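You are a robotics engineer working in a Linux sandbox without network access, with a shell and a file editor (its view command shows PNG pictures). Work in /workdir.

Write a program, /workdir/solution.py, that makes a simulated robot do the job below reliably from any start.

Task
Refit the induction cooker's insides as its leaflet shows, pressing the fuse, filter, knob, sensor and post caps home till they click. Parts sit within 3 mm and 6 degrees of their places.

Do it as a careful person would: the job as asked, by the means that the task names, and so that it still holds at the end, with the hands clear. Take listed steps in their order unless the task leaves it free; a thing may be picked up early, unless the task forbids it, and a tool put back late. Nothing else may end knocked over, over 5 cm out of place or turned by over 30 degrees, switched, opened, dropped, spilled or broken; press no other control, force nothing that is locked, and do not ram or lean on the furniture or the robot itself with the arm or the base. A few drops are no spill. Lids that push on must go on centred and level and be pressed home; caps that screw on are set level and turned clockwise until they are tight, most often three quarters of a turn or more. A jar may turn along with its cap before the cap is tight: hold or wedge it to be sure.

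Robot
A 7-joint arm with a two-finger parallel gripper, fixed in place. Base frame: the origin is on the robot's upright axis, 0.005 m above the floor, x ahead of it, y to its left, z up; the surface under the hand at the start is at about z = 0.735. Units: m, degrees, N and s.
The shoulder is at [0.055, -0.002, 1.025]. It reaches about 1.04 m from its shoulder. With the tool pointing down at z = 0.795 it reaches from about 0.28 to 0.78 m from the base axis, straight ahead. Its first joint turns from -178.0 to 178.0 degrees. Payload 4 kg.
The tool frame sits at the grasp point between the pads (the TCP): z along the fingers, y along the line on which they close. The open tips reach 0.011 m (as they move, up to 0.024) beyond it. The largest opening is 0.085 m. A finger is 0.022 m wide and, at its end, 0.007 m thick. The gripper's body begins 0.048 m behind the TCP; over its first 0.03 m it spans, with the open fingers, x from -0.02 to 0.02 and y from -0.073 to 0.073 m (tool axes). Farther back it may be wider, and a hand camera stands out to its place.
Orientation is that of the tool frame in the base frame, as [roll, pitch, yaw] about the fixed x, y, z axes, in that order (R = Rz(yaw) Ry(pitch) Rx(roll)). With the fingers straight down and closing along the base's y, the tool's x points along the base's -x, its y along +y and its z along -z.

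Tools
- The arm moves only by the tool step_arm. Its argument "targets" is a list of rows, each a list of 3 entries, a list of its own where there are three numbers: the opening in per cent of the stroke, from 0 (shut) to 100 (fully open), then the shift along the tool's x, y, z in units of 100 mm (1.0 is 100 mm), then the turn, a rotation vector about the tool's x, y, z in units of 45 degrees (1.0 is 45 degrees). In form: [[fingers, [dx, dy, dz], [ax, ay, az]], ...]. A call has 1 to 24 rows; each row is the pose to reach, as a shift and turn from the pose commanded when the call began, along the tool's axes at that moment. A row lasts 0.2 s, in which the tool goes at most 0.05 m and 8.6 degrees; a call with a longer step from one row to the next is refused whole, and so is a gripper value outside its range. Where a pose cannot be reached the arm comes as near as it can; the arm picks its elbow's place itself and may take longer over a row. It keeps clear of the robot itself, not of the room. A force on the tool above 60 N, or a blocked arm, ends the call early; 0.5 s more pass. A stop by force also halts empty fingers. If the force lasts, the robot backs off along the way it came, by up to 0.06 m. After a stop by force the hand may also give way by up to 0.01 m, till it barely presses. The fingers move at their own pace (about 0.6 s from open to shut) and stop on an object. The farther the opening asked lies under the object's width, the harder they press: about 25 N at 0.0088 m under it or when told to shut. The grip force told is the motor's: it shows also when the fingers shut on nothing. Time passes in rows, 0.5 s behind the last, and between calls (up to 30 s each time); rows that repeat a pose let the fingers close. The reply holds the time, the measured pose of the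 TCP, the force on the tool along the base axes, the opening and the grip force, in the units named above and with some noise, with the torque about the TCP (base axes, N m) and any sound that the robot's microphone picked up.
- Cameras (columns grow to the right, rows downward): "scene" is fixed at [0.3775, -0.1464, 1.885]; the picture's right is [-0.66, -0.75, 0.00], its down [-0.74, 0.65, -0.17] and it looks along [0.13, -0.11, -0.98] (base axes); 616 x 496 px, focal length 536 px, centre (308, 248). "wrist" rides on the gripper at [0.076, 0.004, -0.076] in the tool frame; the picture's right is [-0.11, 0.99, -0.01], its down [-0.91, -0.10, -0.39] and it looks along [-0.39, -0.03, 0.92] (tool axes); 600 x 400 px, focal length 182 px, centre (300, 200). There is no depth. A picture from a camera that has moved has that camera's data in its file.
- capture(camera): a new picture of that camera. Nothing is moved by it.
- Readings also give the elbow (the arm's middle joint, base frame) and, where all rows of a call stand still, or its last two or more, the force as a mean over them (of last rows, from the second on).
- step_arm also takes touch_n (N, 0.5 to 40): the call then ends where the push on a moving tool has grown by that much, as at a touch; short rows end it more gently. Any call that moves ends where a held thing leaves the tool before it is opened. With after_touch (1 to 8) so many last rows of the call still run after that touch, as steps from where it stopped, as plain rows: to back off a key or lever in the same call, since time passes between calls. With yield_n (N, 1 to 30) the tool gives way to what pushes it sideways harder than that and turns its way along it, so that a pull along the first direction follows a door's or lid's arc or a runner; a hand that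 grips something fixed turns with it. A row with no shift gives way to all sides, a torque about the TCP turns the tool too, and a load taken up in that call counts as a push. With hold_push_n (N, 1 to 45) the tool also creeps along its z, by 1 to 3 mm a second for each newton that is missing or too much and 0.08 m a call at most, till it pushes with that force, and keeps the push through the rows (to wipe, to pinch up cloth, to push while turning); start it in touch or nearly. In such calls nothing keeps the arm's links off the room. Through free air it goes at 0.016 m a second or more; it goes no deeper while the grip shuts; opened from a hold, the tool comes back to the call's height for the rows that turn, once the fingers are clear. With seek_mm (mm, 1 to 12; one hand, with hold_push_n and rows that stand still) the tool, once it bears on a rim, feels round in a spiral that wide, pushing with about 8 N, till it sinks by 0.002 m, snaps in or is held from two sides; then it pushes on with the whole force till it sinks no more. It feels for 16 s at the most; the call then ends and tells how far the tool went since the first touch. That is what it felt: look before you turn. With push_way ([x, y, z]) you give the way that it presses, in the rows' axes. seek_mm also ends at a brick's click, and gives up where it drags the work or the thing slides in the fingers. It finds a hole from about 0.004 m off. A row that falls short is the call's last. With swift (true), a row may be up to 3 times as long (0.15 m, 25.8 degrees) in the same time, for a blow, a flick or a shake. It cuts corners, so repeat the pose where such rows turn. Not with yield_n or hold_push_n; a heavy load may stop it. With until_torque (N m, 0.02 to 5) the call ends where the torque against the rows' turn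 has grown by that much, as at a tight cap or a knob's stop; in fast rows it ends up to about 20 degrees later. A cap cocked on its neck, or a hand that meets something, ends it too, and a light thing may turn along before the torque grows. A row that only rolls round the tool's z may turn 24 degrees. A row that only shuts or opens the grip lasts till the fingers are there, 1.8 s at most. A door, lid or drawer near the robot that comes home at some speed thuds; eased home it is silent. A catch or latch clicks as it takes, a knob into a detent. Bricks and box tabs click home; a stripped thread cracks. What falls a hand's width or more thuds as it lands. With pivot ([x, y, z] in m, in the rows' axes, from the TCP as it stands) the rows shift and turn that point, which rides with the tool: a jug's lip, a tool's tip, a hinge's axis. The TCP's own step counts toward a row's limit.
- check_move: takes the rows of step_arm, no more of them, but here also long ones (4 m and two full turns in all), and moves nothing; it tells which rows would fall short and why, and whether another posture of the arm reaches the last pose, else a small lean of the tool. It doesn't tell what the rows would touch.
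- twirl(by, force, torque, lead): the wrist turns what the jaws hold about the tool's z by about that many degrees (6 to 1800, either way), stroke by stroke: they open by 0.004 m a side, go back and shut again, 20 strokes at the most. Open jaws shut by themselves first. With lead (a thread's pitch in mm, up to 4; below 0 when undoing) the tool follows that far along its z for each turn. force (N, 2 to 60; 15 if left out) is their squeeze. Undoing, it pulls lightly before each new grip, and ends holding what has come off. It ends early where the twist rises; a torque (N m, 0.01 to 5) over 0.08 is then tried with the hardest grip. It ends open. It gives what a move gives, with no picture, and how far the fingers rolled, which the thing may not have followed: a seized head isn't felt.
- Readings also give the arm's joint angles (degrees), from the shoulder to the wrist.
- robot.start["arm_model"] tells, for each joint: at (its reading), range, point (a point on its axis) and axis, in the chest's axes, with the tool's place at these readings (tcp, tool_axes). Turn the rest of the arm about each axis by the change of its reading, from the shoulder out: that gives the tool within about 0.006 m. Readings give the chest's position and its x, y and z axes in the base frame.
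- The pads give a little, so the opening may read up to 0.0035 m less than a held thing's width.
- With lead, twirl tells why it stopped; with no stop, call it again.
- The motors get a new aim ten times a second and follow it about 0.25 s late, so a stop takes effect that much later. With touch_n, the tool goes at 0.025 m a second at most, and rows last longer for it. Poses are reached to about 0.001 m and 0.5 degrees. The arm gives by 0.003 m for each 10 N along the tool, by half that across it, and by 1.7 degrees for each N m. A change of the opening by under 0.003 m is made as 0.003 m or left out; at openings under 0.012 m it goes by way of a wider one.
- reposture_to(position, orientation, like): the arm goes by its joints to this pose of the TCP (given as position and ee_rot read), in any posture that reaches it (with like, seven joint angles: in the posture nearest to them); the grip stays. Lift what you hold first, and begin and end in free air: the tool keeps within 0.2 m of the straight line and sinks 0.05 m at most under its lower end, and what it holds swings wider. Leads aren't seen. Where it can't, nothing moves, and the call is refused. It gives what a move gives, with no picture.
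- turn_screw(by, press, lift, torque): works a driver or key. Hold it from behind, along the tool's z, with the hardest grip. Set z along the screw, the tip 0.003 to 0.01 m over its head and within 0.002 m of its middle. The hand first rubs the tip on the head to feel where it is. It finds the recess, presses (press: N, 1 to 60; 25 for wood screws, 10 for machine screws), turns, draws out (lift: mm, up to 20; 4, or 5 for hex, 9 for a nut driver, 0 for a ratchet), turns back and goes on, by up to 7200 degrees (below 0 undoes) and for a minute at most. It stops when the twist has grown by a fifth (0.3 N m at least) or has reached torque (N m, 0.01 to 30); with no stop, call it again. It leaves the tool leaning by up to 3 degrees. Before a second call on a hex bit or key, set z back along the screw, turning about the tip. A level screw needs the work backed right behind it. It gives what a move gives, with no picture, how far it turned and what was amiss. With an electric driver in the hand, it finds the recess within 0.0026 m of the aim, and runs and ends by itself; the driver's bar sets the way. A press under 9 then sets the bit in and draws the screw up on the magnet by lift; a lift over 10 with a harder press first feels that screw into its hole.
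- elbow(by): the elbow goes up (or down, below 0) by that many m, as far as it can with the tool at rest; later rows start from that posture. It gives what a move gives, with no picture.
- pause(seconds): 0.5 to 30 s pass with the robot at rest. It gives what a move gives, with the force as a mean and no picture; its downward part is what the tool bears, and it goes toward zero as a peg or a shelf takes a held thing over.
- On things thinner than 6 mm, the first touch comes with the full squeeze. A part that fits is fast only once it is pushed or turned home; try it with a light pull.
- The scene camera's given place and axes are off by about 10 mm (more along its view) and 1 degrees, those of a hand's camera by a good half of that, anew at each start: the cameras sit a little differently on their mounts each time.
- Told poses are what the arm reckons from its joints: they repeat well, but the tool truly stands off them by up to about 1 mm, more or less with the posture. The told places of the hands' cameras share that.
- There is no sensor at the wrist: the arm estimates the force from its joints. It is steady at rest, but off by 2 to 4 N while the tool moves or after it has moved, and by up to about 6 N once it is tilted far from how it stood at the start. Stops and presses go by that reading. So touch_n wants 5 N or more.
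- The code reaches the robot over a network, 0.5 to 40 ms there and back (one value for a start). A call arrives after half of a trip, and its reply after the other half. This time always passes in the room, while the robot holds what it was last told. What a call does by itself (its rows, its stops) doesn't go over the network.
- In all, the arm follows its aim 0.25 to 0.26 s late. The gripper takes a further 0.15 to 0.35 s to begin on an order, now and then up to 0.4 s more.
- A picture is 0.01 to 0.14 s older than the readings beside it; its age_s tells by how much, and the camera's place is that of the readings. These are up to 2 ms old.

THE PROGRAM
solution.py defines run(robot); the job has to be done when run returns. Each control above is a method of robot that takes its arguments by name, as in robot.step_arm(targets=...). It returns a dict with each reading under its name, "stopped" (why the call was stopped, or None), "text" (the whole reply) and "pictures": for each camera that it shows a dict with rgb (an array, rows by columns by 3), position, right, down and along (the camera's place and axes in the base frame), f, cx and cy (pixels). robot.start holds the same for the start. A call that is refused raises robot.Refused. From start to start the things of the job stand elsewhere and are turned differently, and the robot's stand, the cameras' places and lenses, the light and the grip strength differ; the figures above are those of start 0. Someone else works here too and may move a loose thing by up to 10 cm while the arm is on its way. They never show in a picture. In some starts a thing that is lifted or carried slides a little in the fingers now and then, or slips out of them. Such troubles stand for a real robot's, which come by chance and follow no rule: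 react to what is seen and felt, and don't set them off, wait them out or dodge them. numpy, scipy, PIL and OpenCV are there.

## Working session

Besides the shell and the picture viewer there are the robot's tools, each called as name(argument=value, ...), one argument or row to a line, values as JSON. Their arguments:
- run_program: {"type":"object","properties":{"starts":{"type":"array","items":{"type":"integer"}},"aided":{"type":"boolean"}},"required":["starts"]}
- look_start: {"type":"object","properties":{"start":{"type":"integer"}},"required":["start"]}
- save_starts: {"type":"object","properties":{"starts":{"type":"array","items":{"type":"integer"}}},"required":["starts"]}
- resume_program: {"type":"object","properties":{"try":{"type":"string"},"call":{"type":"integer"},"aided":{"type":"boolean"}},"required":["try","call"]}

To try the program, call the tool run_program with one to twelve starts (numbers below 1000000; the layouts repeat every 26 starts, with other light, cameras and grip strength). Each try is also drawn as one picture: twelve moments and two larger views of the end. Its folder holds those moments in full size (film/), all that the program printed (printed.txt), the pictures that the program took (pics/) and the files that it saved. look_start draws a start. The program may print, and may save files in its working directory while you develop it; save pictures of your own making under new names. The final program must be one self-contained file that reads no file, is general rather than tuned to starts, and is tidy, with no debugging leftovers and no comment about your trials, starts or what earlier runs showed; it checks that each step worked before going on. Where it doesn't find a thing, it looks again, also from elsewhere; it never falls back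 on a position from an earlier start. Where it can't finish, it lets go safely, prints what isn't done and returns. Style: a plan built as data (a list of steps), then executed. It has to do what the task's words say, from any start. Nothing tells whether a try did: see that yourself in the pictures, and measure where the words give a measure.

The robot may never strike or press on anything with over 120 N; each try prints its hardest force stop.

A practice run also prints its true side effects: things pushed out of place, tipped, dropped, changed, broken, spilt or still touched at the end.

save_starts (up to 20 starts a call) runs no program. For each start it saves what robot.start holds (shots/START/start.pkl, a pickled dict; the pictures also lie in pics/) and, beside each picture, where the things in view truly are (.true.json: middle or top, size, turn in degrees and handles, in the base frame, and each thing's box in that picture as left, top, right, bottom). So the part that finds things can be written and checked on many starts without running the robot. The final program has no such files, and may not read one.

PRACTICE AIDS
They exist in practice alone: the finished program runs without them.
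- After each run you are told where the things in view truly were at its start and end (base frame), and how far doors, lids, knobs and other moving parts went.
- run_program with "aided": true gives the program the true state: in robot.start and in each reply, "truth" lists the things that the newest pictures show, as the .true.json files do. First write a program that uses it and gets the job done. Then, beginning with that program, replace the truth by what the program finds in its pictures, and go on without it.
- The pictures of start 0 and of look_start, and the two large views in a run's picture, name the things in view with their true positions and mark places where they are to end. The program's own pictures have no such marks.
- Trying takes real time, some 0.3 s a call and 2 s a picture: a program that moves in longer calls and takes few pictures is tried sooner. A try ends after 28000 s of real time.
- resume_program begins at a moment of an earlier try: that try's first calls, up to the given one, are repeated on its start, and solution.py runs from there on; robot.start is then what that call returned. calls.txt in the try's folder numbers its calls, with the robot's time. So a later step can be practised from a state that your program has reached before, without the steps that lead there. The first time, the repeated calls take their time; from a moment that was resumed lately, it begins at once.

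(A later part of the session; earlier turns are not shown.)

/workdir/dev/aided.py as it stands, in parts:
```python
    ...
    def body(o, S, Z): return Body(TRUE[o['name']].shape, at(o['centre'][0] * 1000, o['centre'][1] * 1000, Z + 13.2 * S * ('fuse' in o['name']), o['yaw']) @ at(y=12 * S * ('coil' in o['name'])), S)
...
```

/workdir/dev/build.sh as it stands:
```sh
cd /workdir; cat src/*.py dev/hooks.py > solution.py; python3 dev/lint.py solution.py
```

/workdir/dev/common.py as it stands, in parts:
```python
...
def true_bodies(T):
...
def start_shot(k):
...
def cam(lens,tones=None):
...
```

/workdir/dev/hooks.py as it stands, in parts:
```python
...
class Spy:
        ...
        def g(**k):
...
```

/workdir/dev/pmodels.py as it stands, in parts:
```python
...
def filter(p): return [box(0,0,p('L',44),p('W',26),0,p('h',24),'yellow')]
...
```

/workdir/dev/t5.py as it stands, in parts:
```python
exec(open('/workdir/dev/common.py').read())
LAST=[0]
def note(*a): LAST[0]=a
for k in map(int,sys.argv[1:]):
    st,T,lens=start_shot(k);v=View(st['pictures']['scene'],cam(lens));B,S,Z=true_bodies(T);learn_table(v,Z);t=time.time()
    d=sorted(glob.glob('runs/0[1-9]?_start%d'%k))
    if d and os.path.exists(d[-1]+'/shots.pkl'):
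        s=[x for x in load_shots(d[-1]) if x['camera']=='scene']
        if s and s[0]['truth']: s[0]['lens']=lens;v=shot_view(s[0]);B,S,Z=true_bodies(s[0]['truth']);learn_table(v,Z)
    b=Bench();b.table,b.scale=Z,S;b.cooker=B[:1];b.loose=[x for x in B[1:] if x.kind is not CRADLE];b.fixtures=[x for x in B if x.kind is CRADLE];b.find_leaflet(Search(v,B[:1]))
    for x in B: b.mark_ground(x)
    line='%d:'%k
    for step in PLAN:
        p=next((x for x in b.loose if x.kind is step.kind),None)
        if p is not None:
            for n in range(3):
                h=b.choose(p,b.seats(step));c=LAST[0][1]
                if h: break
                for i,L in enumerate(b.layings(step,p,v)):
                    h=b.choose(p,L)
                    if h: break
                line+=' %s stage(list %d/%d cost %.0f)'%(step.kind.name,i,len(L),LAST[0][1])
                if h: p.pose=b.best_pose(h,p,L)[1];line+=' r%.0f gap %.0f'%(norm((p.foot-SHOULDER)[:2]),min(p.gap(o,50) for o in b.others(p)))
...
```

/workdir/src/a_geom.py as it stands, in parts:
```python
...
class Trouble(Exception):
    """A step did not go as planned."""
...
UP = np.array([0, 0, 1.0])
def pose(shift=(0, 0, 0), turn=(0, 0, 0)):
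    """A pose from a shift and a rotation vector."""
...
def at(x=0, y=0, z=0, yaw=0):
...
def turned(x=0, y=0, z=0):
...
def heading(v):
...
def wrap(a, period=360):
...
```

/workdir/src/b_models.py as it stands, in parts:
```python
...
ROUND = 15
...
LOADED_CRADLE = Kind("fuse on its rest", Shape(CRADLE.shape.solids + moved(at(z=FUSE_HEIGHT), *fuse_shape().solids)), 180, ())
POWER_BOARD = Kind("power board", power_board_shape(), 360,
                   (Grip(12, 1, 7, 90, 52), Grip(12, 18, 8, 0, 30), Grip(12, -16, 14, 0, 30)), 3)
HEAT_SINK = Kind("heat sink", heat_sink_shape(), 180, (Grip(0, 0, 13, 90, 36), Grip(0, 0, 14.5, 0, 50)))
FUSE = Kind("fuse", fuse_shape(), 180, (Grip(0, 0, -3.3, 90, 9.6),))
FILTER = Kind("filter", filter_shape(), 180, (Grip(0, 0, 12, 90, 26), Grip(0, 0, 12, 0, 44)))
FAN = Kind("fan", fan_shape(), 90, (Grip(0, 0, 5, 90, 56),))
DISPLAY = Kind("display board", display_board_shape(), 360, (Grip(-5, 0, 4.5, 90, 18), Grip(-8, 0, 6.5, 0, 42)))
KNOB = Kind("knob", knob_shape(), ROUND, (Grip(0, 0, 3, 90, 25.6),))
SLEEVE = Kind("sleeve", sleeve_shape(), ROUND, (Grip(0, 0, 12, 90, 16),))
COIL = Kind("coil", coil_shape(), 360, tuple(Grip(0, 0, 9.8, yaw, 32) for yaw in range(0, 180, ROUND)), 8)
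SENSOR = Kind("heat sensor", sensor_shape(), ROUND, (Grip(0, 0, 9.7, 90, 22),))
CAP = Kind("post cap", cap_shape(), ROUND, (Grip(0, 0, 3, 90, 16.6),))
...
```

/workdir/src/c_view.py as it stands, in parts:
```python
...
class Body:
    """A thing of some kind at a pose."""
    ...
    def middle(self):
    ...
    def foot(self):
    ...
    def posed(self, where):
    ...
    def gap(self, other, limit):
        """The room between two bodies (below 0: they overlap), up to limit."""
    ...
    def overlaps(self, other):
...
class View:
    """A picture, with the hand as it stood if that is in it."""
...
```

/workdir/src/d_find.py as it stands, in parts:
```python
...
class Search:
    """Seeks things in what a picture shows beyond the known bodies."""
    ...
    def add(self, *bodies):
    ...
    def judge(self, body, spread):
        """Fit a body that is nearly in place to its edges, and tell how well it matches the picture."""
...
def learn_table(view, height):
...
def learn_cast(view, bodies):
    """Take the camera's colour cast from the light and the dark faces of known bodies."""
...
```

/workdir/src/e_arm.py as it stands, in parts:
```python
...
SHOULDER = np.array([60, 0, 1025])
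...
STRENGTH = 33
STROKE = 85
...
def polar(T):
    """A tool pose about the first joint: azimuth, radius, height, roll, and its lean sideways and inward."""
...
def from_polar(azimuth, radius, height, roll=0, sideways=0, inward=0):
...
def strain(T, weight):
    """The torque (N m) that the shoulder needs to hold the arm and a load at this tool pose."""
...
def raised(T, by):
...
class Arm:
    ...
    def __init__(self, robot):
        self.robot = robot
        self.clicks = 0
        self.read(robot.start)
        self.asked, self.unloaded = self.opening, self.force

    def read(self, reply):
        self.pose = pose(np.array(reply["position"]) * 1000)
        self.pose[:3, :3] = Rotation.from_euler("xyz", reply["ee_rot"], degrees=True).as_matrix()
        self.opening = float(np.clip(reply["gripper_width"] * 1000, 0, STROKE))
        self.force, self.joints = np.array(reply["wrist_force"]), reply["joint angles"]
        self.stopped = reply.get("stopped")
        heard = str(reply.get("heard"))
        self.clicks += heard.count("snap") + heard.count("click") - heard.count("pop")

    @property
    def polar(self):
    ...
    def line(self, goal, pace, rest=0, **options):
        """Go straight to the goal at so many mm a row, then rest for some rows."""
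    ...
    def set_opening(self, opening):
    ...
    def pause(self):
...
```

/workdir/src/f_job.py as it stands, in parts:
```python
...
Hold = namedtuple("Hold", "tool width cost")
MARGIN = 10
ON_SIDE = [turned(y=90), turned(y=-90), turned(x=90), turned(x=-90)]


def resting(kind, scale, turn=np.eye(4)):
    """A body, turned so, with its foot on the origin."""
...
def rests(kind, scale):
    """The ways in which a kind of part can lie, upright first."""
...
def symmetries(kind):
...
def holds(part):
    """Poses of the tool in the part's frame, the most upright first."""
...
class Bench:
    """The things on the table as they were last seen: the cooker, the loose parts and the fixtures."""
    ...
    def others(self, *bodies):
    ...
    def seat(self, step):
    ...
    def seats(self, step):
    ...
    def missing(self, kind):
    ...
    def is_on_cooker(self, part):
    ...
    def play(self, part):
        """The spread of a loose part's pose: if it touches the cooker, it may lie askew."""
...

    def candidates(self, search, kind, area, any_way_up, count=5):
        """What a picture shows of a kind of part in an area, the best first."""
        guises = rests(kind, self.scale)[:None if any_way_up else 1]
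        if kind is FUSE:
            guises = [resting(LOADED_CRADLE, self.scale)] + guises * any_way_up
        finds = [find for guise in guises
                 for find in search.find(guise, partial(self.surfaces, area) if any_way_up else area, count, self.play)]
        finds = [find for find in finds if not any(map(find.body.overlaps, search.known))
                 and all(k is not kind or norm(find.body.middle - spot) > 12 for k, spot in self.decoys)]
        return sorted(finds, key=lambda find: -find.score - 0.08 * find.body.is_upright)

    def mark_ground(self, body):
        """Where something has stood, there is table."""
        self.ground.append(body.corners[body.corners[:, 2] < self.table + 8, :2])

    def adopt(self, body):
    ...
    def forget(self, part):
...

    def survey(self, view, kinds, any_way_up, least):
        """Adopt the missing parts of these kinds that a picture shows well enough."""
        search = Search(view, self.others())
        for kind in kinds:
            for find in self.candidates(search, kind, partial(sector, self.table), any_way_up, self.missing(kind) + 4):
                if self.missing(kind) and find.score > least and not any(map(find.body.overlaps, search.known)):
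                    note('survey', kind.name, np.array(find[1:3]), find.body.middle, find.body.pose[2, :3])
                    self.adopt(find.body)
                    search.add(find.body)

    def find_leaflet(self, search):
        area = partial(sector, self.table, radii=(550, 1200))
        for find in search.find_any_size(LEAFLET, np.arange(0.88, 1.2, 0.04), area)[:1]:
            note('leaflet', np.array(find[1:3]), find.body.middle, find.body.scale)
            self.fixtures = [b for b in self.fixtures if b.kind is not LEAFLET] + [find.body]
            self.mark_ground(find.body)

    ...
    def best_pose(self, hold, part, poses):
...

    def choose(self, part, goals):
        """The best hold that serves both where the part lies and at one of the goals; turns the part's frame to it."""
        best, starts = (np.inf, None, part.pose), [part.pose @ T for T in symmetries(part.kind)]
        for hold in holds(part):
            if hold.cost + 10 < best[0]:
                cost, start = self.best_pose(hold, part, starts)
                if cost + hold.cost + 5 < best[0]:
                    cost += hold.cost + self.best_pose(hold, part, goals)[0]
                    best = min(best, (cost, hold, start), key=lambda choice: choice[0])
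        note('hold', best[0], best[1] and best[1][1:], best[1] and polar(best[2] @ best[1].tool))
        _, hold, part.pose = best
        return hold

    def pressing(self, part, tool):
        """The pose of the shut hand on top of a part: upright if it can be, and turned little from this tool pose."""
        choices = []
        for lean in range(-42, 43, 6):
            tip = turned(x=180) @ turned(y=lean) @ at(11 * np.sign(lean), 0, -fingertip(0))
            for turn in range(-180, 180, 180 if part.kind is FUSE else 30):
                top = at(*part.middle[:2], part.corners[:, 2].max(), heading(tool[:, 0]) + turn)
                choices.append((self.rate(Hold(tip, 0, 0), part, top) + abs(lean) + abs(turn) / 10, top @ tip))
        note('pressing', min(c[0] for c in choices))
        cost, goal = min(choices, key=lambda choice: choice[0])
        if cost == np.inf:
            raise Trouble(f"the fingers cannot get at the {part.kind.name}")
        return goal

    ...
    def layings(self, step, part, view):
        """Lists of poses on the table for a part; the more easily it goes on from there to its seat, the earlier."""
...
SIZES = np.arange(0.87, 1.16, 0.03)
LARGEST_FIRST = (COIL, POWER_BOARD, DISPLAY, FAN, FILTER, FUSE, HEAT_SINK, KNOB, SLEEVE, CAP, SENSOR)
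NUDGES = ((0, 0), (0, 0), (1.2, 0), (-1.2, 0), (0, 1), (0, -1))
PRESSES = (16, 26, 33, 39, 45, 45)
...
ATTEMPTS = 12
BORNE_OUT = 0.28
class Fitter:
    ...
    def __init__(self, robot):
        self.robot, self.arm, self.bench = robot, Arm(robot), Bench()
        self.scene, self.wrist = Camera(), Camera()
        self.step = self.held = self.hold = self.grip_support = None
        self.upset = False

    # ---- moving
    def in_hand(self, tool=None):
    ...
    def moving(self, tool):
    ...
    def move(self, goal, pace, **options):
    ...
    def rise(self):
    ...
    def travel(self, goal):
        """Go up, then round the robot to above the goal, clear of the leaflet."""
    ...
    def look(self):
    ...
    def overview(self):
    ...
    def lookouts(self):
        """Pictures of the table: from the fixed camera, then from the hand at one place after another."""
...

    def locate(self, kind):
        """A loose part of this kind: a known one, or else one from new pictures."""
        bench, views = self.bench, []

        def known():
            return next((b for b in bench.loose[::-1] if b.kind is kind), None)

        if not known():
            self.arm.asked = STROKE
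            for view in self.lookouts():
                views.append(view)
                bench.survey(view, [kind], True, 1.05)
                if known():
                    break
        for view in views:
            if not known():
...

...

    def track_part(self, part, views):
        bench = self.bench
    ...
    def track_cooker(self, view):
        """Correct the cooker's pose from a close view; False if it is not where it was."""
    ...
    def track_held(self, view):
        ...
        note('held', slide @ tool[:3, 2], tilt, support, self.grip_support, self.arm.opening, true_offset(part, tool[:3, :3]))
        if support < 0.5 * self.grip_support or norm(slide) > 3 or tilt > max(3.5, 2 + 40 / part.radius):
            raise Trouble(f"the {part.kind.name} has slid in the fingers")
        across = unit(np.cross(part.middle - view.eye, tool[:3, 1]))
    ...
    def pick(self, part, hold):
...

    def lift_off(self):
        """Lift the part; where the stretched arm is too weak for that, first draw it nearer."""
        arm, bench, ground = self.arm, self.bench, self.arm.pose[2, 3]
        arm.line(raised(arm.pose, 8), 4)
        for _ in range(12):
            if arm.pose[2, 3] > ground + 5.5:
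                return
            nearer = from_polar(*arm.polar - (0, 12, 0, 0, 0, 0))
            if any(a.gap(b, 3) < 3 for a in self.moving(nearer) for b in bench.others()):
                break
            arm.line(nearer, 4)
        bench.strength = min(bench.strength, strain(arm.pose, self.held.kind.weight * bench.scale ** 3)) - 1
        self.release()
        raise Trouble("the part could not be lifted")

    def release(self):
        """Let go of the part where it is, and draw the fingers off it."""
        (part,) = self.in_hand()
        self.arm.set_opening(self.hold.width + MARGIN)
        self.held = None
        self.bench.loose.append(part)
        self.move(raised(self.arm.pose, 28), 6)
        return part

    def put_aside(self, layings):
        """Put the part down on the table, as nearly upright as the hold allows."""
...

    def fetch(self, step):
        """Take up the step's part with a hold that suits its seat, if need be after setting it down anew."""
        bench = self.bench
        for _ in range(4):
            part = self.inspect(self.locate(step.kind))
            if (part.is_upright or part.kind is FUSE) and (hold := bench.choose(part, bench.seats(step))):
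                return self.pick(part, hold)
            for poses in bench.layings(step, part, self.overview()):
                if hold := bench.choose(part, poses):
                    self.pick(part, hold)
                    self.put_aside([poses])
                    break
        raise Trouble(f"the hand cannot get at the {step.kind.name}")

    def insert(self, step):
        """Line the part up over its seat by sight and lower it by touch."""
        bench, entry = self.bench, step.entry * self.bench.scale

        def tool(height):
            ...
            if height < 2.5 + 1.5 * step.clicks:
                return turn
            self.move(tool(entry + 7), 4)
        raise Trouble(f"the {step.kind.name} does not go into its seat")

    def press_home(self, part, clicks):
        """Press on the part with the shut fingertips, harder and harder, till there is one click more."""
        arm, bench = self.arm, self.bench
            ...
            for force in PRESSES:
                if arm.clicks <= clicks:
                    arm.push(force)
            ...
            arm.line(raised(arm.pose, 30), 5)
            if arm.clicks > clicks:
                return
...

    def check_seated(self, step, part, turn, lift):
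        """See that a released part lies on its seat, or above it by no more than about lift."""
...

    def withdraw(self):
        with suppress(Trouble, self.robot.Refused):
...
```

```bash
cd /workdir && export OMP_NUM_THREADS=1; python3 - <<'E'
p='src/f_job.py';s=open(p).read()
def sub(a,b,new):
    global s
    i=s.index(a);j=s.index(b,i);s=s[:i]+new+s[j:]
sub("    def candidates(","    def mark_ground(",'''    def candidates(self, search, kind, area, any_way_up, count):
        """What a picture shows of a kind of part in an area, the best first; the cooker's clutter counts for less."""
        guises = rests(kind, self.scale)[:None if any_way_up else 1]
        if kind is FUSE:
            guises = [resting(LOADED_CRADLE, self.scale)] + guises * any_way_up
        area = partial(self.surfaces, area) if any_way_up else area
        decoys = [spot for k, spot in self.decoys if k is kind]
        finds = [find._replace(score=find.score - 0.3 * self.is_on_cooker(find.body) - 0.08 * (not guise.is_upright))
                 for guise in guises for find in search.find(guise, area, count, self.play)
                 if not any(map(find.body.overlaps, search.known))
                 and all(norm(find.body.middle - spot) > 15 for spot in decoys)]
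        return sorted(finds, key=lambda find: -find.score)

''')
sub("    def survey(","    def find_leaflet(",'''    def survey(self, view, kinds=LARGEST_FIRST, any_way_up=False, least=1.0):
        """Adopt the missing parts of these kinds that a picture shows well enough."""
        search = Search(view, self.others())
        for kind in filter(self.missing, kinds):
            for find in self.candidates(search, kind, partial(sector, self.table), any_way_up, 30 // kind.weight):
                if self.missing(kind) and find.score > least and not any(map(find.body.overlaps, search.known)):
                    note('survey', kind.name, np.array(find[1:3]), find.body.middle, find.body.pose[2, :3])
                    self.adopt(find.body)
                    search.add(find.body)

    def review(self, view):
        """Find those parts anew that a picture no longer shows where they were."""
        for part in list(self.loose):
            if Search(view, self.others(part)).judge(part, self.play(part)).score < 0.6:
                self.forget(part)
        self.survey(view)

''')
s=s.replace("LARGEST_FIRST = (COIL, POWER_BOARD, DISPLAY, FAN, FILTER, FUSE, HEAT_SINK, KNOB, SLEEVE, CAP, SENSOR)\n","")
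s=s.replace("MARGIN = 10\n","MARGIN = 10\nLARGEST_FIRST = (COIL, POWER_BOARD, DISPLAY, FAN, FILTER, FUSE, HEAT_SINK, KNOB, SLEEVE, CAP, SENSOR)\n")
sub("    def choose(","    def pressing(",'''    def choose(self, part, goal_lists):
        """The best hold that serves both where the part lies and at a goal, and the first list that has such a goal.

        The frame of a symmetric part is turned to suit that hold.
        """
        options, starts = holds(part), [part.pose @ T for T in symmetries(part.kind)]
        here = lru_cache(None)(lambda k: self.best_pose(options[k], part, starts))
        for goals in filter(None, goal_lists):
            least, best = np.inf, None
            for k, hold in enumerate(options):
                if hold.cost + 10 < least and hold.cost + here(k)[0] + 5 < least:
                    cost = hold.cost + here(k)[0] + self.best_pose(hold, part, goals)[0]
                    if cost < least:
                        least, best = cost, k
            note('hold', least, len(goals), best is not None and (options[best][1:], polar(here(best)[1] @ options[best].tool)))
            if best is not None:
                part.pose = here(best)[1]
                return options[best], goals
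        return None, None

''')
sub("    def locate(","    def track_part(",'''    def look_at(self, spot, roll=0):
        self.arm.asked = STROKE
        self.travel(at(*spot + 70 * UP, heading(spot - SHOULDER) + roll) @ at(-45) @ turned(x=180) @ turned(y=12))
        return self.look()

    def locate(self, kind):
        """A loose part of this kind: a known one, or else one from new pictures."""
        bench, views = self.bench, []

        def known():
            return next((b for b in bench.loose[::-1] if b.kind is kind), None)

        if not known():
            self.arm.asked = STROKE
            for view in self.lookouts():
                views.append(view)
                bench.survey(view, [kind], self.upset)
                if known():
                    break
        for view in views:
            if not known():
                bench.survey(view, [kind], True, 0.8)
        if not known():
            bench.decoys.clear()
            raise Trouble(f"the {kind.name} was not found")
        return known()

    def inspect(self, part):
        """Go over a loose part and find it from close by, also if it has been moved or has fallen over."""
        bench, kind, view = self.bench, part.kind, self.look_at(part.foot)
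        bench.forget(part)
        search, finds = Search(view, bench.others()), []
        for radius, least in ((25, 1.1), (150, max(0.8, 1 - 0.05 * self.mishaps))):
            area = partial(disc, np.r_[part.middle[:2], bench.table], radius)
            finds += bench.candidates(search, kind, area, self.upset or not part.is_upright, radius // 10 + 3)
            for find in sorted(finds, key=lambda f: -f.score)[:1]:
                note('inspect', np.array(find[:3]), find.body.middle - part.middle, find.body.pose[2, :3])
                if find.score > least and find.support > BORNE_OUT:
                    return bench.adopt(find.body)
        bench.decoys.append((kind, part.middle))
        raise Trouble(f"the {kind.name} is not where it was seen")

''')
s=s.replace('''        if support < 0.5 * self.grip_support or norm(slide) > 3 or tilt > max(3.5, 2 + 40 / part.radius):
''','''        signs = 0.45 * self.grip_support / (support + 1e-3), norm(slide) / 3, tilt / max(3.5, 2 + 40 / part.radius)
        if max(signs) > 1 + 0.25 * self.mishaps:
''')
sub("    def lift_off(","    def release(",'''    def lift_off(self):
        """Lift the part; where the stretched arm is too weak for that, first draw it nearer."""
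        arm, bench, ground = self.arm, self.bench, self.arm.pose[2, 3]
        arm.line(raised(arm.pose, 8), 4)
        for _ in range(12):
            if arm.pose[2, 3] > ground + 5.5:
                return
            load = strain(arm.pose, self.held.kind.weight * bench.scale ** 3)
            if load < STRENGTH - 5:
                break
            bench.strength = min(bench.strength, load - 1)
            nearer = from_polar(*arm.polar - (0, 12, 0, 0, 0, 0))
            if any(a.gap(b, 3) < 3 for a in self.moving(nearer) for b in bench.others()):
                break
            arm.line(nearer, 4)
        self.release()
        raise Trouble("the part could not be lifted")

''')
s=s.replace("        self.move(raised(self.arm.pose, 28), 6)\n        return part\n","        self.move(raised(self.arm.pose, 28), 6)\n")
sub("    def fetch(","    def insert(",'''    def fetch(self, step):
        """Take up the step's part with a hold that suits its seat, if need be after setting it down anew."""
        bench = self.bench
        for _ in range(5):
            part = self.inspect(self.locate(step.kind))
            hold, _ = bench.choose(part, [bench.seats(step)] if part.is_upright or part.kind is FUSE else [])
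            if hold:
                return self.pick(part, hold)
            hold, poses = bench.choose(part, bench.layings(step, part, self.overview()))
            if not hold:
                bench.forget(part)
                bench.decoys.append((part.kind, part.middle))
                break
            self.pick(part, hold)
            self.put_aside([poses])
        raise Trouble(f"the hand cannot get at the {step.kind.name}")

''')
s=s.replace("                return turn\n","                return\n")
s=s.replace("def press_home(self, part, clicks):","def press_home(self, part):").replace("till there is one click more.","till it clicks.").replace("if arm.clicks <= clicks:","if not arm.clicked:").replace("if arm.clicks > clicks:","if arm.clicked:")
sub("    def check_seated(","    def withdraw(",'''    def find_seated(self, step, from_here):
        """The step's part, if a view shows it on its seat; one that has yet to click may sit a little higher."""
        bench, lift = self.bench, 2 if step.clicks and not self.arm.clicked else 0.2
        views = (self.look_at(bench.seat(step)[:3, 3], roll) for roll in (0, 70))
        for view in chain([self.look()] if from_here else [], views):
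            self.track_cooker(view)
            part = Body(step.kind, bench.seat(step), bench.scale)
            elsewhere = [b for b in bench.loose if b.kind is not step.kind or b.gap(part, 1) >= 1]
            search, turning = Search(view, bench.cooker + elsewhere), (1, 1, 1, 1, 1, part.play[5] / 10)
            close, free = (search.judge(part, np.multiply(spread, turning))
                           for spread in ((0.2, 0.2, lift, 0.01, 0.01, 0.2), 3))
            off = norm(free.body.corners - part.corners, axis=1).max()
            note('seated', close.body.middle - part.middle, off, close.likeness, free.support, close.support)
            if (close.likeness > 0.5 and (close.support > BORNE_OUT or step.kind is CAP)
                    and (off < 3 + lift or close.support > 0.75 * free.support)):
                part.pose[:2] = close.body.pose[:2]
                bench.loose = elsewhere + [part]
                return part
        return None

    def check_seated(self, step):
        if part := self.find_seated(step, True):
            return part
        raise Trouble(f"the {step.kind.name} does not sit in its place")

    def empty_hand(self):
        """After a mishap: put down what the hand still holds, or note where it fell, and go up."""
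        bench = self.bench
        self.arm.pause()
        for part in self.in_hand():
            if self.arm.opening < 0.5 * self.hold.width:
                self.held = None
                bench.loose.append(part.posed(raised(part.pose, bench.table - part.foot[2])))
            else:
                self.put_aside(bench.layings(self.step, self.held, self.overview()))
        self.rise()

    def attempt(self, step):
        """Bring the step's part onto its seat, unless it is there already, and press it home if it clicks."""
        arm, bench = self.arm, self.bench
        self.empty_hand()
        part = self.upset and self.find_seated(step, False)
        if not part:
            if self.mishaps > 1:
                bench.review(self.overview())
            self.fetch(step)
            arm.clicked = False
            self.insert(step)
            self.release()
            part = self.check_seated(step)
        if step.clicks and not arm.clicked:
            self.press_home(part)
            arm.set_opening(self.hold.width + MARGIN)
            part = self.check_seated(step)
        bench.loose.remove(part)
        bench.cooker.append(part)

    def carry_out(self, step):
        self.step, self.upset, self.arm.clicked = step, False, False
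        for self.mishaps in range(ATTEMPTS):
            try:
                return self.attempt(step)
            except (Trouble, self.robot.Refused) as trouble:
                note('TROUBLE', trouble)
                print(f"Mishap: {trouble}.")
        raise Trouble(f"the {step.kind.name} could not be fitted")

''')
s=s.replace("        self.upset = False\n","        self.upset, self.mishaps = False, 0\n")
open(p,'w').write(s)
p='src/e_arm.py';s=open(p).read()
s=s.replace("self.clicks = 0","self.clicked = False")
s=s.replace('''        self.clicks += heard.count("snap") + heard.count("click") - heard.count("pop")
''','''        self.clicked = self.clicked + heard.count("snap") + heard.count("click") > heard.count("pop")
''')
open(p,'w').write(s)
s=open('dev/t5.py').read()
s=s.replace("h=b.choose(p,b.seats(step))","h,_=b.choose(p,[b.seats(step)])").replace('''                for i,L in enumerate(b.layings(step,p,v)):
                    h=b.choose(p,L)
                    if h: break
''','''                i=0;h,L=b.choose(p,b.layings(step,p,v))
''');open('dev/t5.py','w').write(s)
open('dev/t3.py','w').write('''exec(open('/workdir/dev/common.py').read())
# survey margins on saved starts
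for k in map(int,sys.argv[1:]):
    st,T,lens=start_shot(k);v=View(st['pictures']['scene'],cam(lens));B,S,Z=true_bodies(T);learn_table(v,Z);t=time.time()
    b=Bench();b.table,b.scale,b.cooker=Z,S,B[:1];b.find_leaflet(Search(v,B[:1]));learn_cast(v,b.others());s=Search(v,b.others());line='%d'%k
    for kind in LARGEST_FIRST:
        tb=[x for x in B if x.kind is kind];n=len(tb);F=[]
        for f in b.candidates(s,kind,partial(sector,Z),False,30//kind.weight):
            if not any(f.body.overlaps(g.body) for g in F): F.append(f)
        ok=[any(norm((f.body.pose-x.pose)[:2,3])<10 and (kind.period==ROUND or abs(wrap(heading(f.body.pose[:,0])-heading(x.pose[:,0]),kind.period))<15) for x in tb) for f in F]
        good=[f.score for f,o in zip(F,ok) if o];bad=[f for f,o in zip(F,ok) if not o]
        if len(good)<n or min(good+[9])<1.1 or bad and bad[0].score>min(1.1,min(good+[9])-.15): line+=' | %s %s vs %.2f/%.2f@%s'%(kind.name,np.array(good),*(bad[0][1:3] if bad else (0,0)),bad[0].body.middle[:2].round() if bad else '')
        s.add(*[f.body for f,o in zip(F,ok) if o])
    print(line,'%.0fs'%(time.time()-t),flush=True)
''')
E
sh dev/build.sh; ls shots | wc -l; python3 - <<'E'
import glob,re,numpy as np
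R={}
for f in glob.glob('/workdir/runs/01[367]*/log.txt'):
    for blk in open(f).read().split('===== ')[1:]:
        m=re.search(r'inspect \[(.*?)\]',blk)
        if m: R.setdefault(blk.split('\n')[0],[]).append(sum(map(float,m[1].split())))
for k,v in R.items(): print(k,np.sort(v).round(2)[:7],np.median(v).round(2))
E
python3 dev/t3.py $(seq 0 2 24) > /tmp/a & python3 dev/t3.py $(seq 1 2 25); wait; cat /tmp/a
```

```text
unused ['NAMES']
no such attr set() unused attr {'__getattr__'}
32
power board [1.32 1.32 1.36 1.37 1.37 1.38 1.38] 1.4
heat sink [1.11 1.12 1.16 1.2  1.27 1.27 1.29] 1.3
fuse [0.43 1.17 1.18 1.2  1.2  1.21 1.24] 1.35
filter [1.33 1.34 1.41 1.49 1.51 1.52 1.52] 1.57
fan [1.46 1.48 1.5  1.51 1.51 1.52 1.54] 1.57
display board [1.44 1.5  1.51 1.51 1.53 1.55 1.56] 1.57
knob [1.43 1.49 1.5  1.51 1.52 1.52 1.52] 1.52
sleeve [0.22 0.9  1.29 1.3  1.33 1.34 1.34] 1.42
coil [1.15 1.18 1.2  1.21 1.23 1.25 1.28] 1.29
heat sensor [0.51 1.36 1.39 1.39 1.41 1.44 1.47] 1.47
post cap [1.35 1.4  1.43 1.43 1.44 1.47 1.47] 1.55
1 | coil [1.31] vs 0.85/0.35@[ 148. -700.] | display board [1.63] vs 0.69/0.60@[ 476. -202.] | sleeve [1.48 1.45 0.54] vs 0.33/0.46@[ 525. -173.] | heat sensor [1.57] vs 0.71/0.57@[977. -53.] 23s
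3 | coil [1.41] vs 0.87/0.40@[ 165. -680.] | heat sensor [1.56] vs 0.65/0.56@[968.  76.] 21s
5 | coil [1.3] vs 0.81/0.42@[ 641. -612.] | display board [1.69] vs 0.72/0.66@[479. 109.] | heat sensor [1.52] vs 0.64/0.56@[540.  22.] 22s
7 | coil [1.4] vs 0.83/0.44@[ 279. -818.] | display board [1.68] vs 0.68/0.64@[ 432. -129.] | heat sink [1.39] vs 0.64/0.46@[ 631. -348.] | heat sensor [1.6] vs 0.63/0.48@[ 680. -237.] 23s
9 | coil [] vs 0.29/0.08@[ 142. -696.] | display board [1.56] vs 0.68/0.57@[469. -71.] | heat sensor [] vs 0.74/0.49@[974. 134.] 21s
11 | coil [1.42] vs 0.83/0.45@[ 293. -663.] | fuse [] vs 0.44/0.41@[ 356. -679.] | heat sink [0.62] vs 0.30/0.65@[ 332. -659.] | heat sensor [1.59] vs 0.65/0.61@[1024.   21.] 21s
13 | coil [1.3] vs 0.84/0.41@[ 241. -782.] 20s
15 | coil [1.37] vs 0.84/0.49@[ 230. -769.] | fuse [0.94] vs 0.31/0.35@[ 779. -655.] 20s
17 | coil [1.47] vs 0.84/0.48@[ 267. -810.] | display board [1.55] vs 0.66/0.55@[ 486. -181.] | sleeve [1.38 1.33] vs 0.42/0.38@[ 518. -150.] | post cap [1.43] vs 0.48/0.28@[894.  17.] | heat sensor [] vs 0.75/0.62@[961. -14.] 20s
19 | coil [1.27] vs 0.85/0.29@[ 303. -771.] | fan [] vs 0.38/0.29@[696. -18.] 21s
21 | coil [1.19] vs 0.72/0.39@[ 247. -819.] 19s
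23 | coil [1.29] vs 0.79/0.39@[ 351. -672.] 20s
25 | coil [1.42] vs 0.87/0.39@[ 578. -442.] | display board [1.54] vs 0.66/0.58@[390. 153.] 21s
0 | coil [1.34] vs 0.88/0.35@[ 391. -641.] | display board [1.65] vs 0.70/0.63@[568. -61.] | knob [] vs 0.53/0.31@[ 204. -558.] | heat sensor [1.47] vs 0.72/0.55@[ 603. -183.] 24s
2 | coil [1.3] vs 0.84/0.37@[ 277. -762.] | fan [] vs 0.46/0.17@[ 191. -622.] | heat sink [1.5] vs 0.50/0.68@[ 532. -362.] 21s
4 | coil [1.38] vs 0.87/0.47@[ 328. -664.] | display board [1.64] vs 0.68/0.60@[563. -60.] | fuse [1.08] vs 0.37/0.09@[ 730. -348.] | heat sink [1.08] vs 0.43/0.27@[ 538. -625.] 23s
6 | coil [1.25] vs 0.73/0.42@[ 308. -673.] | power board [0.88] vs 0.00/0.00@ | filter [] vs 0.33/0.25@[ 314. -251.] | fuse [] vs 0.55/0.36@[ 361. -710.] | heat sink [0.73] vs 0.54/0.48@[ 360. -703.] | heat sensor [0.97] vs 0.64/0.27@[ 735. -262.] 21s
8 | coil [1.36] vs 0.85/0.41@[ 290. -653.] 21s
10 | coil [1.28] vs 0.84/0.32@[ 375. -713.] | display board [1.6] vs 0.70/0.55@[ 608. -113.] 22s
12 | coil [1.27] vs 0.82/0.34@[ 265. -804.] | display board [1.28] vs 0.65/0.53@[ 467. -117.] 20s
14 | coil [1.31] vs 0.81/0.38@[ 259. -683.] | display board [1.01] vs 0.38/0.23@[ 488. -133.] | heat sink [1.21] vs 0.77/0.40@[ 539. -100.] | knob [] vs 0.45/0.55@[1007.  167.] | sleeve [1.43 1.41] vs 0.44/0.42@[ 134. -480.] 20s
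16 | coil [1.19] vs 0.75/0.37@[ 275. -662.] | power board [] vs 0.26/0.24@[ 518. -317.] | display board [1.63] vs 0.66/0.64@[ 446. -212.] | heat sink [0.91] vs 0.45/0.58@[ 221. -642.] 20s
18 | coil [1.33] vs 0.81/0.38@[ 592. -424.] 21s
20 | coil [1.29] vs 0.86/0.33@[ 202. -742.] | display board [1.57] vs 0.66/0.60@[ 387. -208.] 22s
22 | coil [1.18] vs 0.80/0.33@[ 163. -797.] | display board [0.71] vs 0.42/0.22@[ 840. -138.] | fuse [1.52] vs 0.52/0.81@[948.  88.] | heat sink [0.76] vs 0.82/0.15@[ 381. -206.] 21s
24 | coil [1.19] vs 0.70/0.38@[ 198. -746.] | heat sink [1.44] vs 0.65/0.46@[ 775. -358.] | heat sensor [1.49] vs 0.61/0.55@[ 606. -307.] 19s
```

run_program(
  starts=[13,1,4,6,9,14,15,16],
  aided=true,
)

```text
start 13: the program ran to its end; ended at 837 s after 607 calls; force stops 0; side effects: none; picture: runs/018_start13/film.png
truly, at the start (base frame, m): cooker chassis middle [0.475, -0.442, 0.775], turned -133.0 degrees; power board middle [0.657, -0.297, 0.76], turned -121.0 degrees; heat sink middle [0.562, -0.239, 0.758], turned -126.0 degrees; cooling fan middle [0.512, -0.146, 0.755], turned -101.0 degrees; display board middle [0.401, -0.174, 0.756], turned -122.0 degrees; induction coil middle [0.235, -0.797, 0.755], turned -52.0 degrees; blue sleeve middle [0.359, -0.292, 0.76], turned -163.0 degrees; blue sleeve middle [0.18, -0.547, 0.76], turned -18.0 degrees; blue sleeve middle [0.334, -0.588, 0.76], turned -169.0 degrees; ceramic fuse middle [0.121, -0.547, 0.759], turned 148.0 degrees; mains filter middle [0.26, -0.364, 0.758], turned -180.0 degrees; red dial knob middle [0.546, 0.009, 0.754], turned -163.0 degrees; heat sensor middle [0.18, -0.447, 0.755], turned 17.0 degrees; green post cap middle [0.093, -0.62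, 0.754], turned 3.0 degrees; green post cap middle [0.628, -0.175, 0.754], turned -32.0 degrees; green post cap middle [0.215, -0.619, 0.754], turned 109.0 degrees
truly, at the end (base frame, m): cooker chassis middle [0.475, -0.442, 0.775], turned -133.0 degrees; power board middle [0.537, -0.499, 0.773], turned -133.0 degrees; heat sink middle [0.58, -0.475, 0.774], turned -133.0 degrees; cooling fan middle [0.487, -0.381, 0.763], turned -133.0 degrees; display board middle [0.394, -0.366, 0.769], turned -133.0 degrees; induction coil middle [0.472, -0.439, 0.799], turned -133.0 degrees; blue sleeve middle [0.419, -0.389, 0.777], turned -167.0 degrees; blue sleeve middle [0.556, -0.402, 0.777], turned 33.0 degrees; blue sleeve middle [0.441, -0.524, 0.777], turned -167.0 degrees; mains filter middle [0.415, -0.457, 0.766], turned 47.0 degrees; red dial knob middle [0.365, -0.397, 0.776], turned 66.0 degrees; heat sensor middle [0.481, -0.448, 0.808], turned 50.0 degrees; green post cap middle [0.44, -0.524, 0.803], turned -25.0 degrees; green post cap middle [0.419, -0.389, 0.803], turned -61.0 degrees; green post cap middle [0.555, -0.402, 0.803], turned -141.0 degrees; fuse rest middle [0.121, -0.547, 0.753], turned -31.0 degrees
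All parts are fitted.

start 1: the program ran to its end; ended at 1202 s after 772 calls; force stops 0; side effects: none; picture: runs/018_start1/film.png
truly, at the start (base frame, m): cooker chassis middle [0.38, -0.457, 0.772], turned -134.0 degrees; power board middle [0.679, -0.336, 0.755], turned 69.0 degrees; heat sink middle [0.556, -0.315, 0.753], turned -154.0 degrees; cooling fan middle [0.601, -0.133, 0.75], turned 42.0 degrees; display board middle [0.46, -0.208, 0.75], turned -156.0 degrees; induction coil middle [0.16, -0.695, 0.75], turned 58.0 degrees; blue sleeve middle [0.169, -0.473, 0.755], turned 160.0 degrees; blue sleeve middle [-0.011, -0.606, 0.755], turned -60.0 degrees; blue sleeve middle [0.029, -0.545, 0.755], turned 8.0 degrees; ceramic fuse middle [0.066, -0.515, 0.754], turned 102.0 degrees; mains filter middle [0.475, -0.264, 0.753], turned 50.0 degrees; red dial knob middle [0.614, -0.264, 0.748], turned 117.0 degrees; heat sensor middle [0.119, -0.434, 0.75], turned -104.0 degrees; green post cap middle [0.53, -0.247, 0.748], turned -170.0 degrees; green post cap middle [0.307, -0.265, 0.748], turned 34.0 degrees; green post cap middle [0.163, -0.392, 0.748], turned -149.0 degrees
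truly, at the end (base frame, m): cooker chassis middle [0.38, -0.457, 0.772], turned -134.0 degrees; power board middle [0.449, -0.523, 0.77], turned -134.0 degrees; heat sink middle [0.498, -0.496, 0.771], turned 46.0 degrees; cooling fan middle [0.394, -0.388, 0.758], turned 46.0 degrees; display board middle [0.289, -0.37, 0.765], turned -134.0 degrees; induction coil middle [0.378, -0.455, 0.799], turned -134.0 degrees; blue sleeve middle [0.34, -0.55, 0.774], turned -142.0 degrees; blue sleeve middle [0.318, -0.397, 0.774], turned -18.0 degrees; ceramic fuse middle [0.393, -0.556, 0.767], turned -134.0 degrees; mains filter middle [0.312, -0.474, 0.762], turned -134.0 degrees; red dial knob middle [0.255, -0.405, 0.773], turned 12.0 degrees; heat sensor middle [0.388, -0.465, 0.81], turned -84.0 degrees; green post cap middle [0.472, -0.413, 0.803], turned -124.0 degrees; green post cap middle [0.34, -0.55, 0.803], turned -101.0 degrees; green post cap middle [0.317, -0.396, 0.803], turned -132.0 degrees; fuse rest middle [0.066, -0.515, 0.747], turned -78.0 degrees
Mishap: the power board has slid in the fingers.
Mishap: the arm was stopped on its way (stopped in row 14: the held thing left the tool; the commanded pose is now the measured one).
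Mishap: the arm was stopped on its way (stopped in row 6: the held thing left the tool; the commanded pose is now the measured one).
Mishap: the hand cannot get at the fuse.
Mishap: the fuse is not where it was seen.
Mishap: the fuse is not where it was seen.
Mishap: the fuse is not where it was seen.
Mishap: the hand cannot get at the fuse.
All parts are fitted.

start 4: the program ran to its end; ended at 1256 s after 769 calls; force stops 0; side effects: none; picture: runs/018_start4/film.png
truly, at the start (base frame, m): cooker chassis middle [0.512, -0.401, 0.764], turned -123.0 degrees; power board middle [0.791, -0.264, 0.747], turned -142.0 degrees; heat sink middle [0.682, 0.049, 0.746], turned -114.0 degrees; cooling fan middle [0.624, -0.223, 0.742], turned 177.0 degrees; display board middle [0.55, -0.07, 0.742], turned -143.0 degrees; induction coil middle [0.309, -0.669, 0.742], turned -112.0 degrees; blue sleeve middle [0.3, -0.516, 0.747], turned 164.0 degrees; blue sleeve middle [0.294, -0.34, 0.747], turned -42.0 degrees; blue sleeve middle [0.359, -0.56, 0.747], turned -9.0 degrees; ceramic fuse middle [0.55, -0.19, 0.746], turned 45.0 degrees; mains filter middle [0.099, -0.563, 0.745], turned -123.0 degrees; red dial knob middle [0.206, -0.449, 0.74], turned -21.0 degrees; heat sensor middle [0.686, -0.08, 0.742], turned 34.0 degrees; green post cap middle [0.384, -0.233, 0.74], turned 140.0 degrees; green post cap middle [0.203, -0.533, 0.74], turned 60.0 degrees; green post cap middle [0.161, -0.557, 0.74], turned 164.0 degrees
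truly, at the end (base frame, m): cooker chassis middle [0.513, -0.401, 0.764], turned -123.0 degrees; power board middle [0.591, -0.451, 0.762], turned -122.0 degrees; heat sink middle [0.634, -0.415, 0.763], turned 58.0 degrees; cooling fan middle [0.512, -0.333, 0.75], turned 147.0 degrees; display board middle [0.41, -0.335, 0.757], turned -123.0 degrees; induction coil middle [0.51, -0.399, 0.79], turned -123.0 degrees; blue sleeve middle [0.492, -0.498, 0.766], turned -178.0 degrees; blue sleeve middle [0.441, -0.355, 0.766], turned 68.0 degrees; ceramic fuse middle [0.544, -0.493, 0.759], turned -122.0 degrees; mains filter middle [0.451, -0.43, 0.754], turned -123.0 degrees; red dial knob middle [0.384, -0.375, 0.765], turned -68.0 degrees; heat sensor middle [0.522, -0.406, 0.801], turned -13.0 degrees; green post cap middle [0.592, -0.342, 0.794], turned -123.0 degrees; green post cap middle [0.492, -0.498, 0.794], turned 63.0 degrees; green post cap middle [0.441, -0.355, 0.794], turned -165.0 degrees
Mishap: the coil is not where it was seen.
Mishap: the coil is not where it was seen.
Mishap: the coil is not where it was seen.
Mishap: the coil is not where it was seen.
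Mishap: the coil was not found.
All parts are fitted.

start 6: the program ran to its end; ended at 246 s after 125 calls; force stops 0; side effects: none; picture: runs/018_start6/film.png
truly, at the start (base frame, m): cooker chassis middle [0.419, -0.402, 0.762], turned -143.0 degrees; power board middle [0.797, -0.276, 0.746], turned -155.0 degrees; heat sink middle [0.571, -0.241, 0.744], turned 24.0 degrees; cooling fan middle [0.507, -0.184, 0.741], turned -110.0 degrees; display board middle [0.467, -0.074, 0.741], turned -135.0 degrees; induction coil middle [0.31, -0.652, 0.741], turned -149.0 degrees; blue sleeve middle [0.15, -0.454, 0.746], turned -128.0 degrees; blue sleeve middle [0.149, -0.729, 0.746], turned -68.0 degrees; blue sleeve middle [0.078, -0.508, 0.746], turned -105.0 degrees; ceramic fuse middle [0.708, -0.199, 0.745], turned 149.0 degrees; mains filter middle [0.646, -0.124, 0.744], turned -146.0 degrees; red dial knob middle [0.305, -0.247, 0.739], turned 14.0 degrees; heat sensor middle [0.624, -0.327, 0.741], turned 50.0 degrees; green post cap middle [0.139, -0.509, 0.739], turned -118.0 degrees; green post cap middle [0.359, -0.17, 0.739], turned -13.0 degrees; green post cap middle [0.07, -0.475, 0.739], turned 146.0 degrees
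truly, at the end (base frame, m): cooker chassis middle [0.419, -0.402, 0.762], turned -143.0 degrees; power board middle [0.474, -0.475, 0.76], turned -143.0 degrees; heat sink middle [0.205, -0.556, 0.744], turned -75.0 degrees; cooling fan middle [0.507, -0.184, 0.741], turned -110.0 degrees; display board middle [0.467, -0.074, 0.741], turned -135.0 degrees; induction coil middle [0.31, -0.652, 0.741], turned -149.0 degrees; blue sleeve middle [0.15, -0.454, 0.746], turned -128.0 degrees; blue sleeve middle [0.149, -0.729, 0.746], turned -68.0 degrees; blue sleeve middle [0.078, -0.508, 0.746], turned -105.0 degrees; ceramic fuse middle [0.708, -0.199, 0.745], turned 149.0 degrees; mains filter middle [0.646, -0.124, 0.744], turned -146.0 degrees; red dial knob middle [0.305, -0.247, 0.739], turned 14.0 degrees; heat sensor middle [0.624, -0.327, 0.741], turned 50.0 degrees; green post cap middle [0.139, -0.509, 0.739], turned -118.0 degrees; green post cap middle [0.359, -0.17, 0.739], turned -13.0 degrees; green post cap middle [0.07, -0.475, 0.739], turned 146.0 degrees
Mishap: the heat sink has slid in the fingers.
      ~~~~~~~~~~~~~^^^^^^^^^^^^^^^
  File "solution.py", line 703, in likeness
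    seen = cv2.remap(self.unexplained, u / depth, v / depth, cv2.INTER_LINEAR)
cv2.error: OpenCV(4.12.0) /io/opencv/modules/imgproc/src/imgwarp.cpp:1703: error: (-215:Assertion failed) !_map1.empty() in function 'remap'

start 9: the program ran to its end; ended at 810 s after 571 calls; force stops 0; side effects: none; picture: runs/018_start9/film.png
truly, at the start (base frame, m): cooker chassis middle [0.409, -0.356, 0.765], turned 36.0 degrees; power board middle [0.666, -0.252, 0.748], turned -126.0 degrees; heat sink middle [0.723, -0.057, 0.746], turned -53.0 degrees; cooling fan middle [0.627, 0.009, 0.743], turned -23.0 degrees; display board middle [0.459, -0.08, 0.743], turned -138.0 degrees; induction coil middle [0.244, -0.689, 0.743], turned 109.0 degrees; blue sleeve middle [0.029, -0.678, 0.748], turned 0.0 degrees; blue sleeve middle [0.541, -0.14, 0.748], turned -49.0 degrees; blue sleeve middle [0.131, -0.521, 0.748], turned 155.0 degrees; ceramic fuse middle [0.658, -0.079, 0.747], turned 49.0 degrees; mains filter middle [-0.035, -0.594, 0.746], turned -58.0 degrees; red dial knob middle [0.06, -0.527, 0.741], turned -163.0 degrees; heat sensor middle [0.112, -0.607, 0.743], turned 100.0 degrees; green post cap middle [0.562, -0.249, 0.741], turned 103.0 degrees; green post cap middle [0.062, -0.489, 0.741], turned -10.0 degrees; green post cap middle [0.104, -0.442, 0.741], turned 177.0 degrees
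truly, at the end (base frame, m): cooker chassis middle [0.409, -0.356, 0.765], turned 36.0 degrees; power board middle [0.354, -0.281, 0.762], turned 36.0 degrees; heat sink middle [0.301, -0.298, 0.764], turned 36.0 degrees; cooling fan middle [0.384, -0.42, 0.751], turned -54.0 degrees; display board middle [0.482, -0.455, 0.758], turned 36.0 degrees; induction coil middle [0.411, -0.359, 0.791], turned 36.0 degrees; blue sleeve middle [0.313, -0.382, 0.767], turned 42.0 degrees; blue sleeve middle [0.459, -0.424, 0.767], turned -71.0 degrees; ceramic fuse middle [0.413, -0.259, 0.76], turned 36.0 degrees; mains filter middle [0.478, -0.351, 0.754], turned 36.0 degrees; red dial knob middle [0.52, -0.427, 0.766], turned -43.0 degrees; heat sensor middle [0.403, -0.348, 0.802], turned 139.0 degrees; green post cap middle [0.313, -0.382, 0.795], turned 143.0 degrees; green post cap middle [0.464, -0.273, 0.795], turned 118.0 degrees; green post cap middle [0.459, -0.425, 0.795], turned -141.0 degrees
All parts are fitted.

start 14: the program ran to its end; ended at 838 s after 611 calls; force stops 0; side effects: none; picture: runs/018_start14/film.png
truly, at the start (base frame, m): cooker chassis middle [0.475, -0.413, 0.766], turned -137.0 degrees; power board middle [0.788, -0.347, 0.751], turned 113.0 degrees; heat sink middle [0.606, -0.287, 0.749], turned 27.0 degrees; cooling fan middle [0.672, -0.178, 0.746], turned -108.0 degrees; display board middle [0.505, -0.135, 0.746], turned -109.0 degrees; induction coil middle [0.259, -0.671, 0.746], turned -122.0 degrees; blue sleeve middle [0.124, -0.546, 0.751], turned 154.0 degrees; blue sleeve middle [0.395, -0.716, 0.751], turned -51.0 degrees; blue sleeve middle [0.545, -0.227, 0.751], turned 67.0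 degrees; ceramic fuse middle [0.371, -0.229, 0.75], turned -23.0 degrees; mains filter middle [0.294, -0.311, 0.749], turned 30.0 degrees; red dial knob middle [0.62, -0.086, 0.744], turned -26.0 degrees; heat sensor middle [0.278, -0.495, 0.746], turned -7.0 degrees; green post cap middle [0.133, -0.481, 0.744], turned -173.0 degrees; green post cap middle [0.077, -0.597, 0.744], turned -36.0 degrees; green post cap middle [0.2, -0.556, 0.744], turned -161.0 degrees
truly, at the end (base frame, m): cooker chassis middle [0.475, -0.413, 0.766], turned -137.0 degrees; power board middle [0.533, -0.476, 0.764], turned -138.0 degrees; heat sink middle [0.579, -0.455, 0.765], turned 42.0 degrees; cooling fan middle [0.491, -0.352, 0.754], turned -137.0 degrees; display board middle [0.398, -0.329, 0.76], turned -137.0 degrees; induction coil middle [0.473, -0.411, 0.79], turned -137.0 degrees; blue sleeve middle [0.434, -0.495, 0.768], turned -169.0 degrees; blue sleeve middle [0.422, -0.356, 0.768], turned -66.0 degrees; ceramic fuse middle [0.481, -0.502, 0.762], turned 42.0 degrees; mains filter middle [0.413, -0.424, 0.757], turned 43.0 degrees; red dial knob middle [0.366, -0.359, 0.767], turned -151.0 degrees; heat sensor middle [0.482, -0.42, 0.8], turned 8.0 degrees; green post cap middle [0.559, -0.379, 0.794], turned -71.0 degrees; green post cap middle [0.422, -0.355, 0.794], turned 21.0 degrees; green post cap middle [0.434, -0.494, 0.794], turned 154.0 degrees
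Mishap: the filter does not lie as it was seen.
All parts are fitted.

start 15: the program ran to its end; ended at 879 s after 618 calls; force stops 0; side effects: none; picture: runs/018_start15/film.png
truly, at the start (base frame, m): cooker chassis middle [0.426, -0.539, 0.78], turned -151.0 degrees; power board middle [0.662, -0.422, 0.763], turned -164.0 degrees; heat sink middle [0.638, -0.335, 0.762], turned 9.0 degrees; cooling fan middle [0.717, -0.292, 0.758], turned 20.0 degrees; display board middle [0.449, -0.246, 0.758], turned -130.0 degrees; induction coil middle [0.206, -0.759, 0.758], turned -128.0 degrees; blue sleeve middle [0.088, -0.677, 0.763], turned -63.0 degrees; blue sleeve middle [0.246, -0.433, 0.763], turned -65.0 degrees; blue sleeve middle [-0.025, -0.669, 0.763], turned -82.0 degrees; ceramic fuse middle [0.658, -0.187, 0.762], turned -146.0 degrees; mains filter middle [0.165, -0.63, 0.761], turned -19.0 degrees; red dial knob middle [0.314, -0.376, 0.756], turned 13.0 degrees; heat sensor middle [0.498, -0.324, 0.758], turned 39.0 degrees; green post cap middle [0.082, -0.601, 0.756], turned -137.0 degrees; green post cap middle [0.124, -0.543, 0.756], turned 5.0 degrees; green post cap middle [0.042, -0.666, 0.756], turned -114.0 degrees
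truly, at the end (base frame, m): cooker chassis middle [0.397, -0.546, 0.78], turned -150.0 degrees; power board middle [0.443, -0.626, 0.778], turned -150.0 degrees; heat sink middle [0.497, -0.614, 0.779], turned 30.0 degrees; cooling fan middle [0.429, -0.486, 0.766], turned -60.0 degrees; display board middle [0.335, -0.439, 0.773], turned -150.0 degrees; induction coil middle [0.395, -0.542, 0.806], turned -150.0 degrees; blue sleeve middle [0.334, -0.621, 0.782], turned -47.0 degrees; blue sleeve middle [0.354, -0.472, 0.782], turned -52.0 degrees; ceramic fuse middle [0.382, -0.642, 0.775], turned 30.0 degrees; mains filter middle [0.329, -0.543, 0.77], turned -150.0 degrees; red dial knob middle [0.294, -0.463, 0.781], turned -122.0 degrees; heat sensor middle [0.402, -0.554, 0.817], turned 62.0 degrees; green post cap middle [0.494, -0.53, 0.81], turned -56.0 degrees; green post cap middle [0.355, -0.472, 0.81], turned 36.0 degrees; green post cap middle [0.334, -0.622, 0.81], turned -141.0 degrees
All parts are fitted.

start 16: the program ran to its end; ended at 857 s after 635 calls; force stops 0; side effects: none; picture: runs/018_start16/film.png
truly, at the start (base frame, m): cooker chassis middle [0.376, -0.448, 0.774], turned -127.0 degrees; power board middle [0.588, -0.299, 0.758], turned -28.0 degrees; heat sink middle [0.617, -0.204, 0.757], turned -176.0 degrees; cooling fan middle [0.578, -0.04, 0.753], turned -34.0 degrees; display board middle [0.436, -0.219, 0.754], turned -143.0 degrees; induction coil middle [0.262, -0.664, 0.753], turned -142.0 degrees; blue sleeve middle [0.127, -0.489, 0.758], turned 41.0 degrees; blue sleeve middle [0.174, -0.584, 0.758], turned 92.0 degrees; blue sleeve middle [0.248, -0.314, 0.758], turned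 -4.0 degrees; ceramic fuse middle [0.639, -0.129, 0.757], turned 162.0 degrees; mains filter middle [0.075, -0.575, 0.756], turned -173.0 degrees; red dial knob middle [0.15, -0.543, 0.752], turned -128.0 degrees; heat sensor middle [0.206, -0.535, 0.753], turned -115.0 degrees; green post cap middle [0.161, -0.751, 0.752], turned 42.0 degrees; green post cap middle [0.681, -0.194, 0.752], turned -46.0 degrees; green post cap middle [0.318, -0.235, 0.752], turned 112.0 degrees
truly, at the end (base frame, m): cooker chassis middle [0.376, -0.448, 0.774], turned -127.0 degrees; power board middle [0.446, -0.5, 0.772], turned -127.0 degrees; heat sink middle [0.488, -0.47, 0.773], turned 53.0 degrees; cooling fan middle [0.381, -0.384, 0.761], turned -37.0 degrees; display board middle [0.284, -0.378, 0.768], turned -127.0 degrees; induction coil middle [0.374, -0.447, 0.799], turned -127.0 degrees; blue sleeve middle [0.351, -0.537, 0.776], turned 48.0 degrees; blue sleeve middle [0.313, -0.4, 0.776], turned 100.0 degrees; ceramic fuse middle [0.399, -0.536, 0.77], turned 53.0 degrees; mains filter middle [0.316, -0.47, 0.764], turned -127.0 degrees; red dial knob middle [0.258, -0.414, 0.775], turned -171.0 degrees; heat sensor middle [0.384, -0.454, 0.808], turned -90.0 degrees; green post cap middle [0.313, -0.4, 0.802], turned 62.0 degrees; green post cap middle [0.35, -0.536, 0.802], turned -147.0 degrees; green post cap middle [0.454, -0.398, 0.802], turned 170.0 degrees
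Mishap: the arm was stopped on its way (stopped in row 11: the held thing left the tool; the commanded pose is now the measured one).
All parts are fitted.
```

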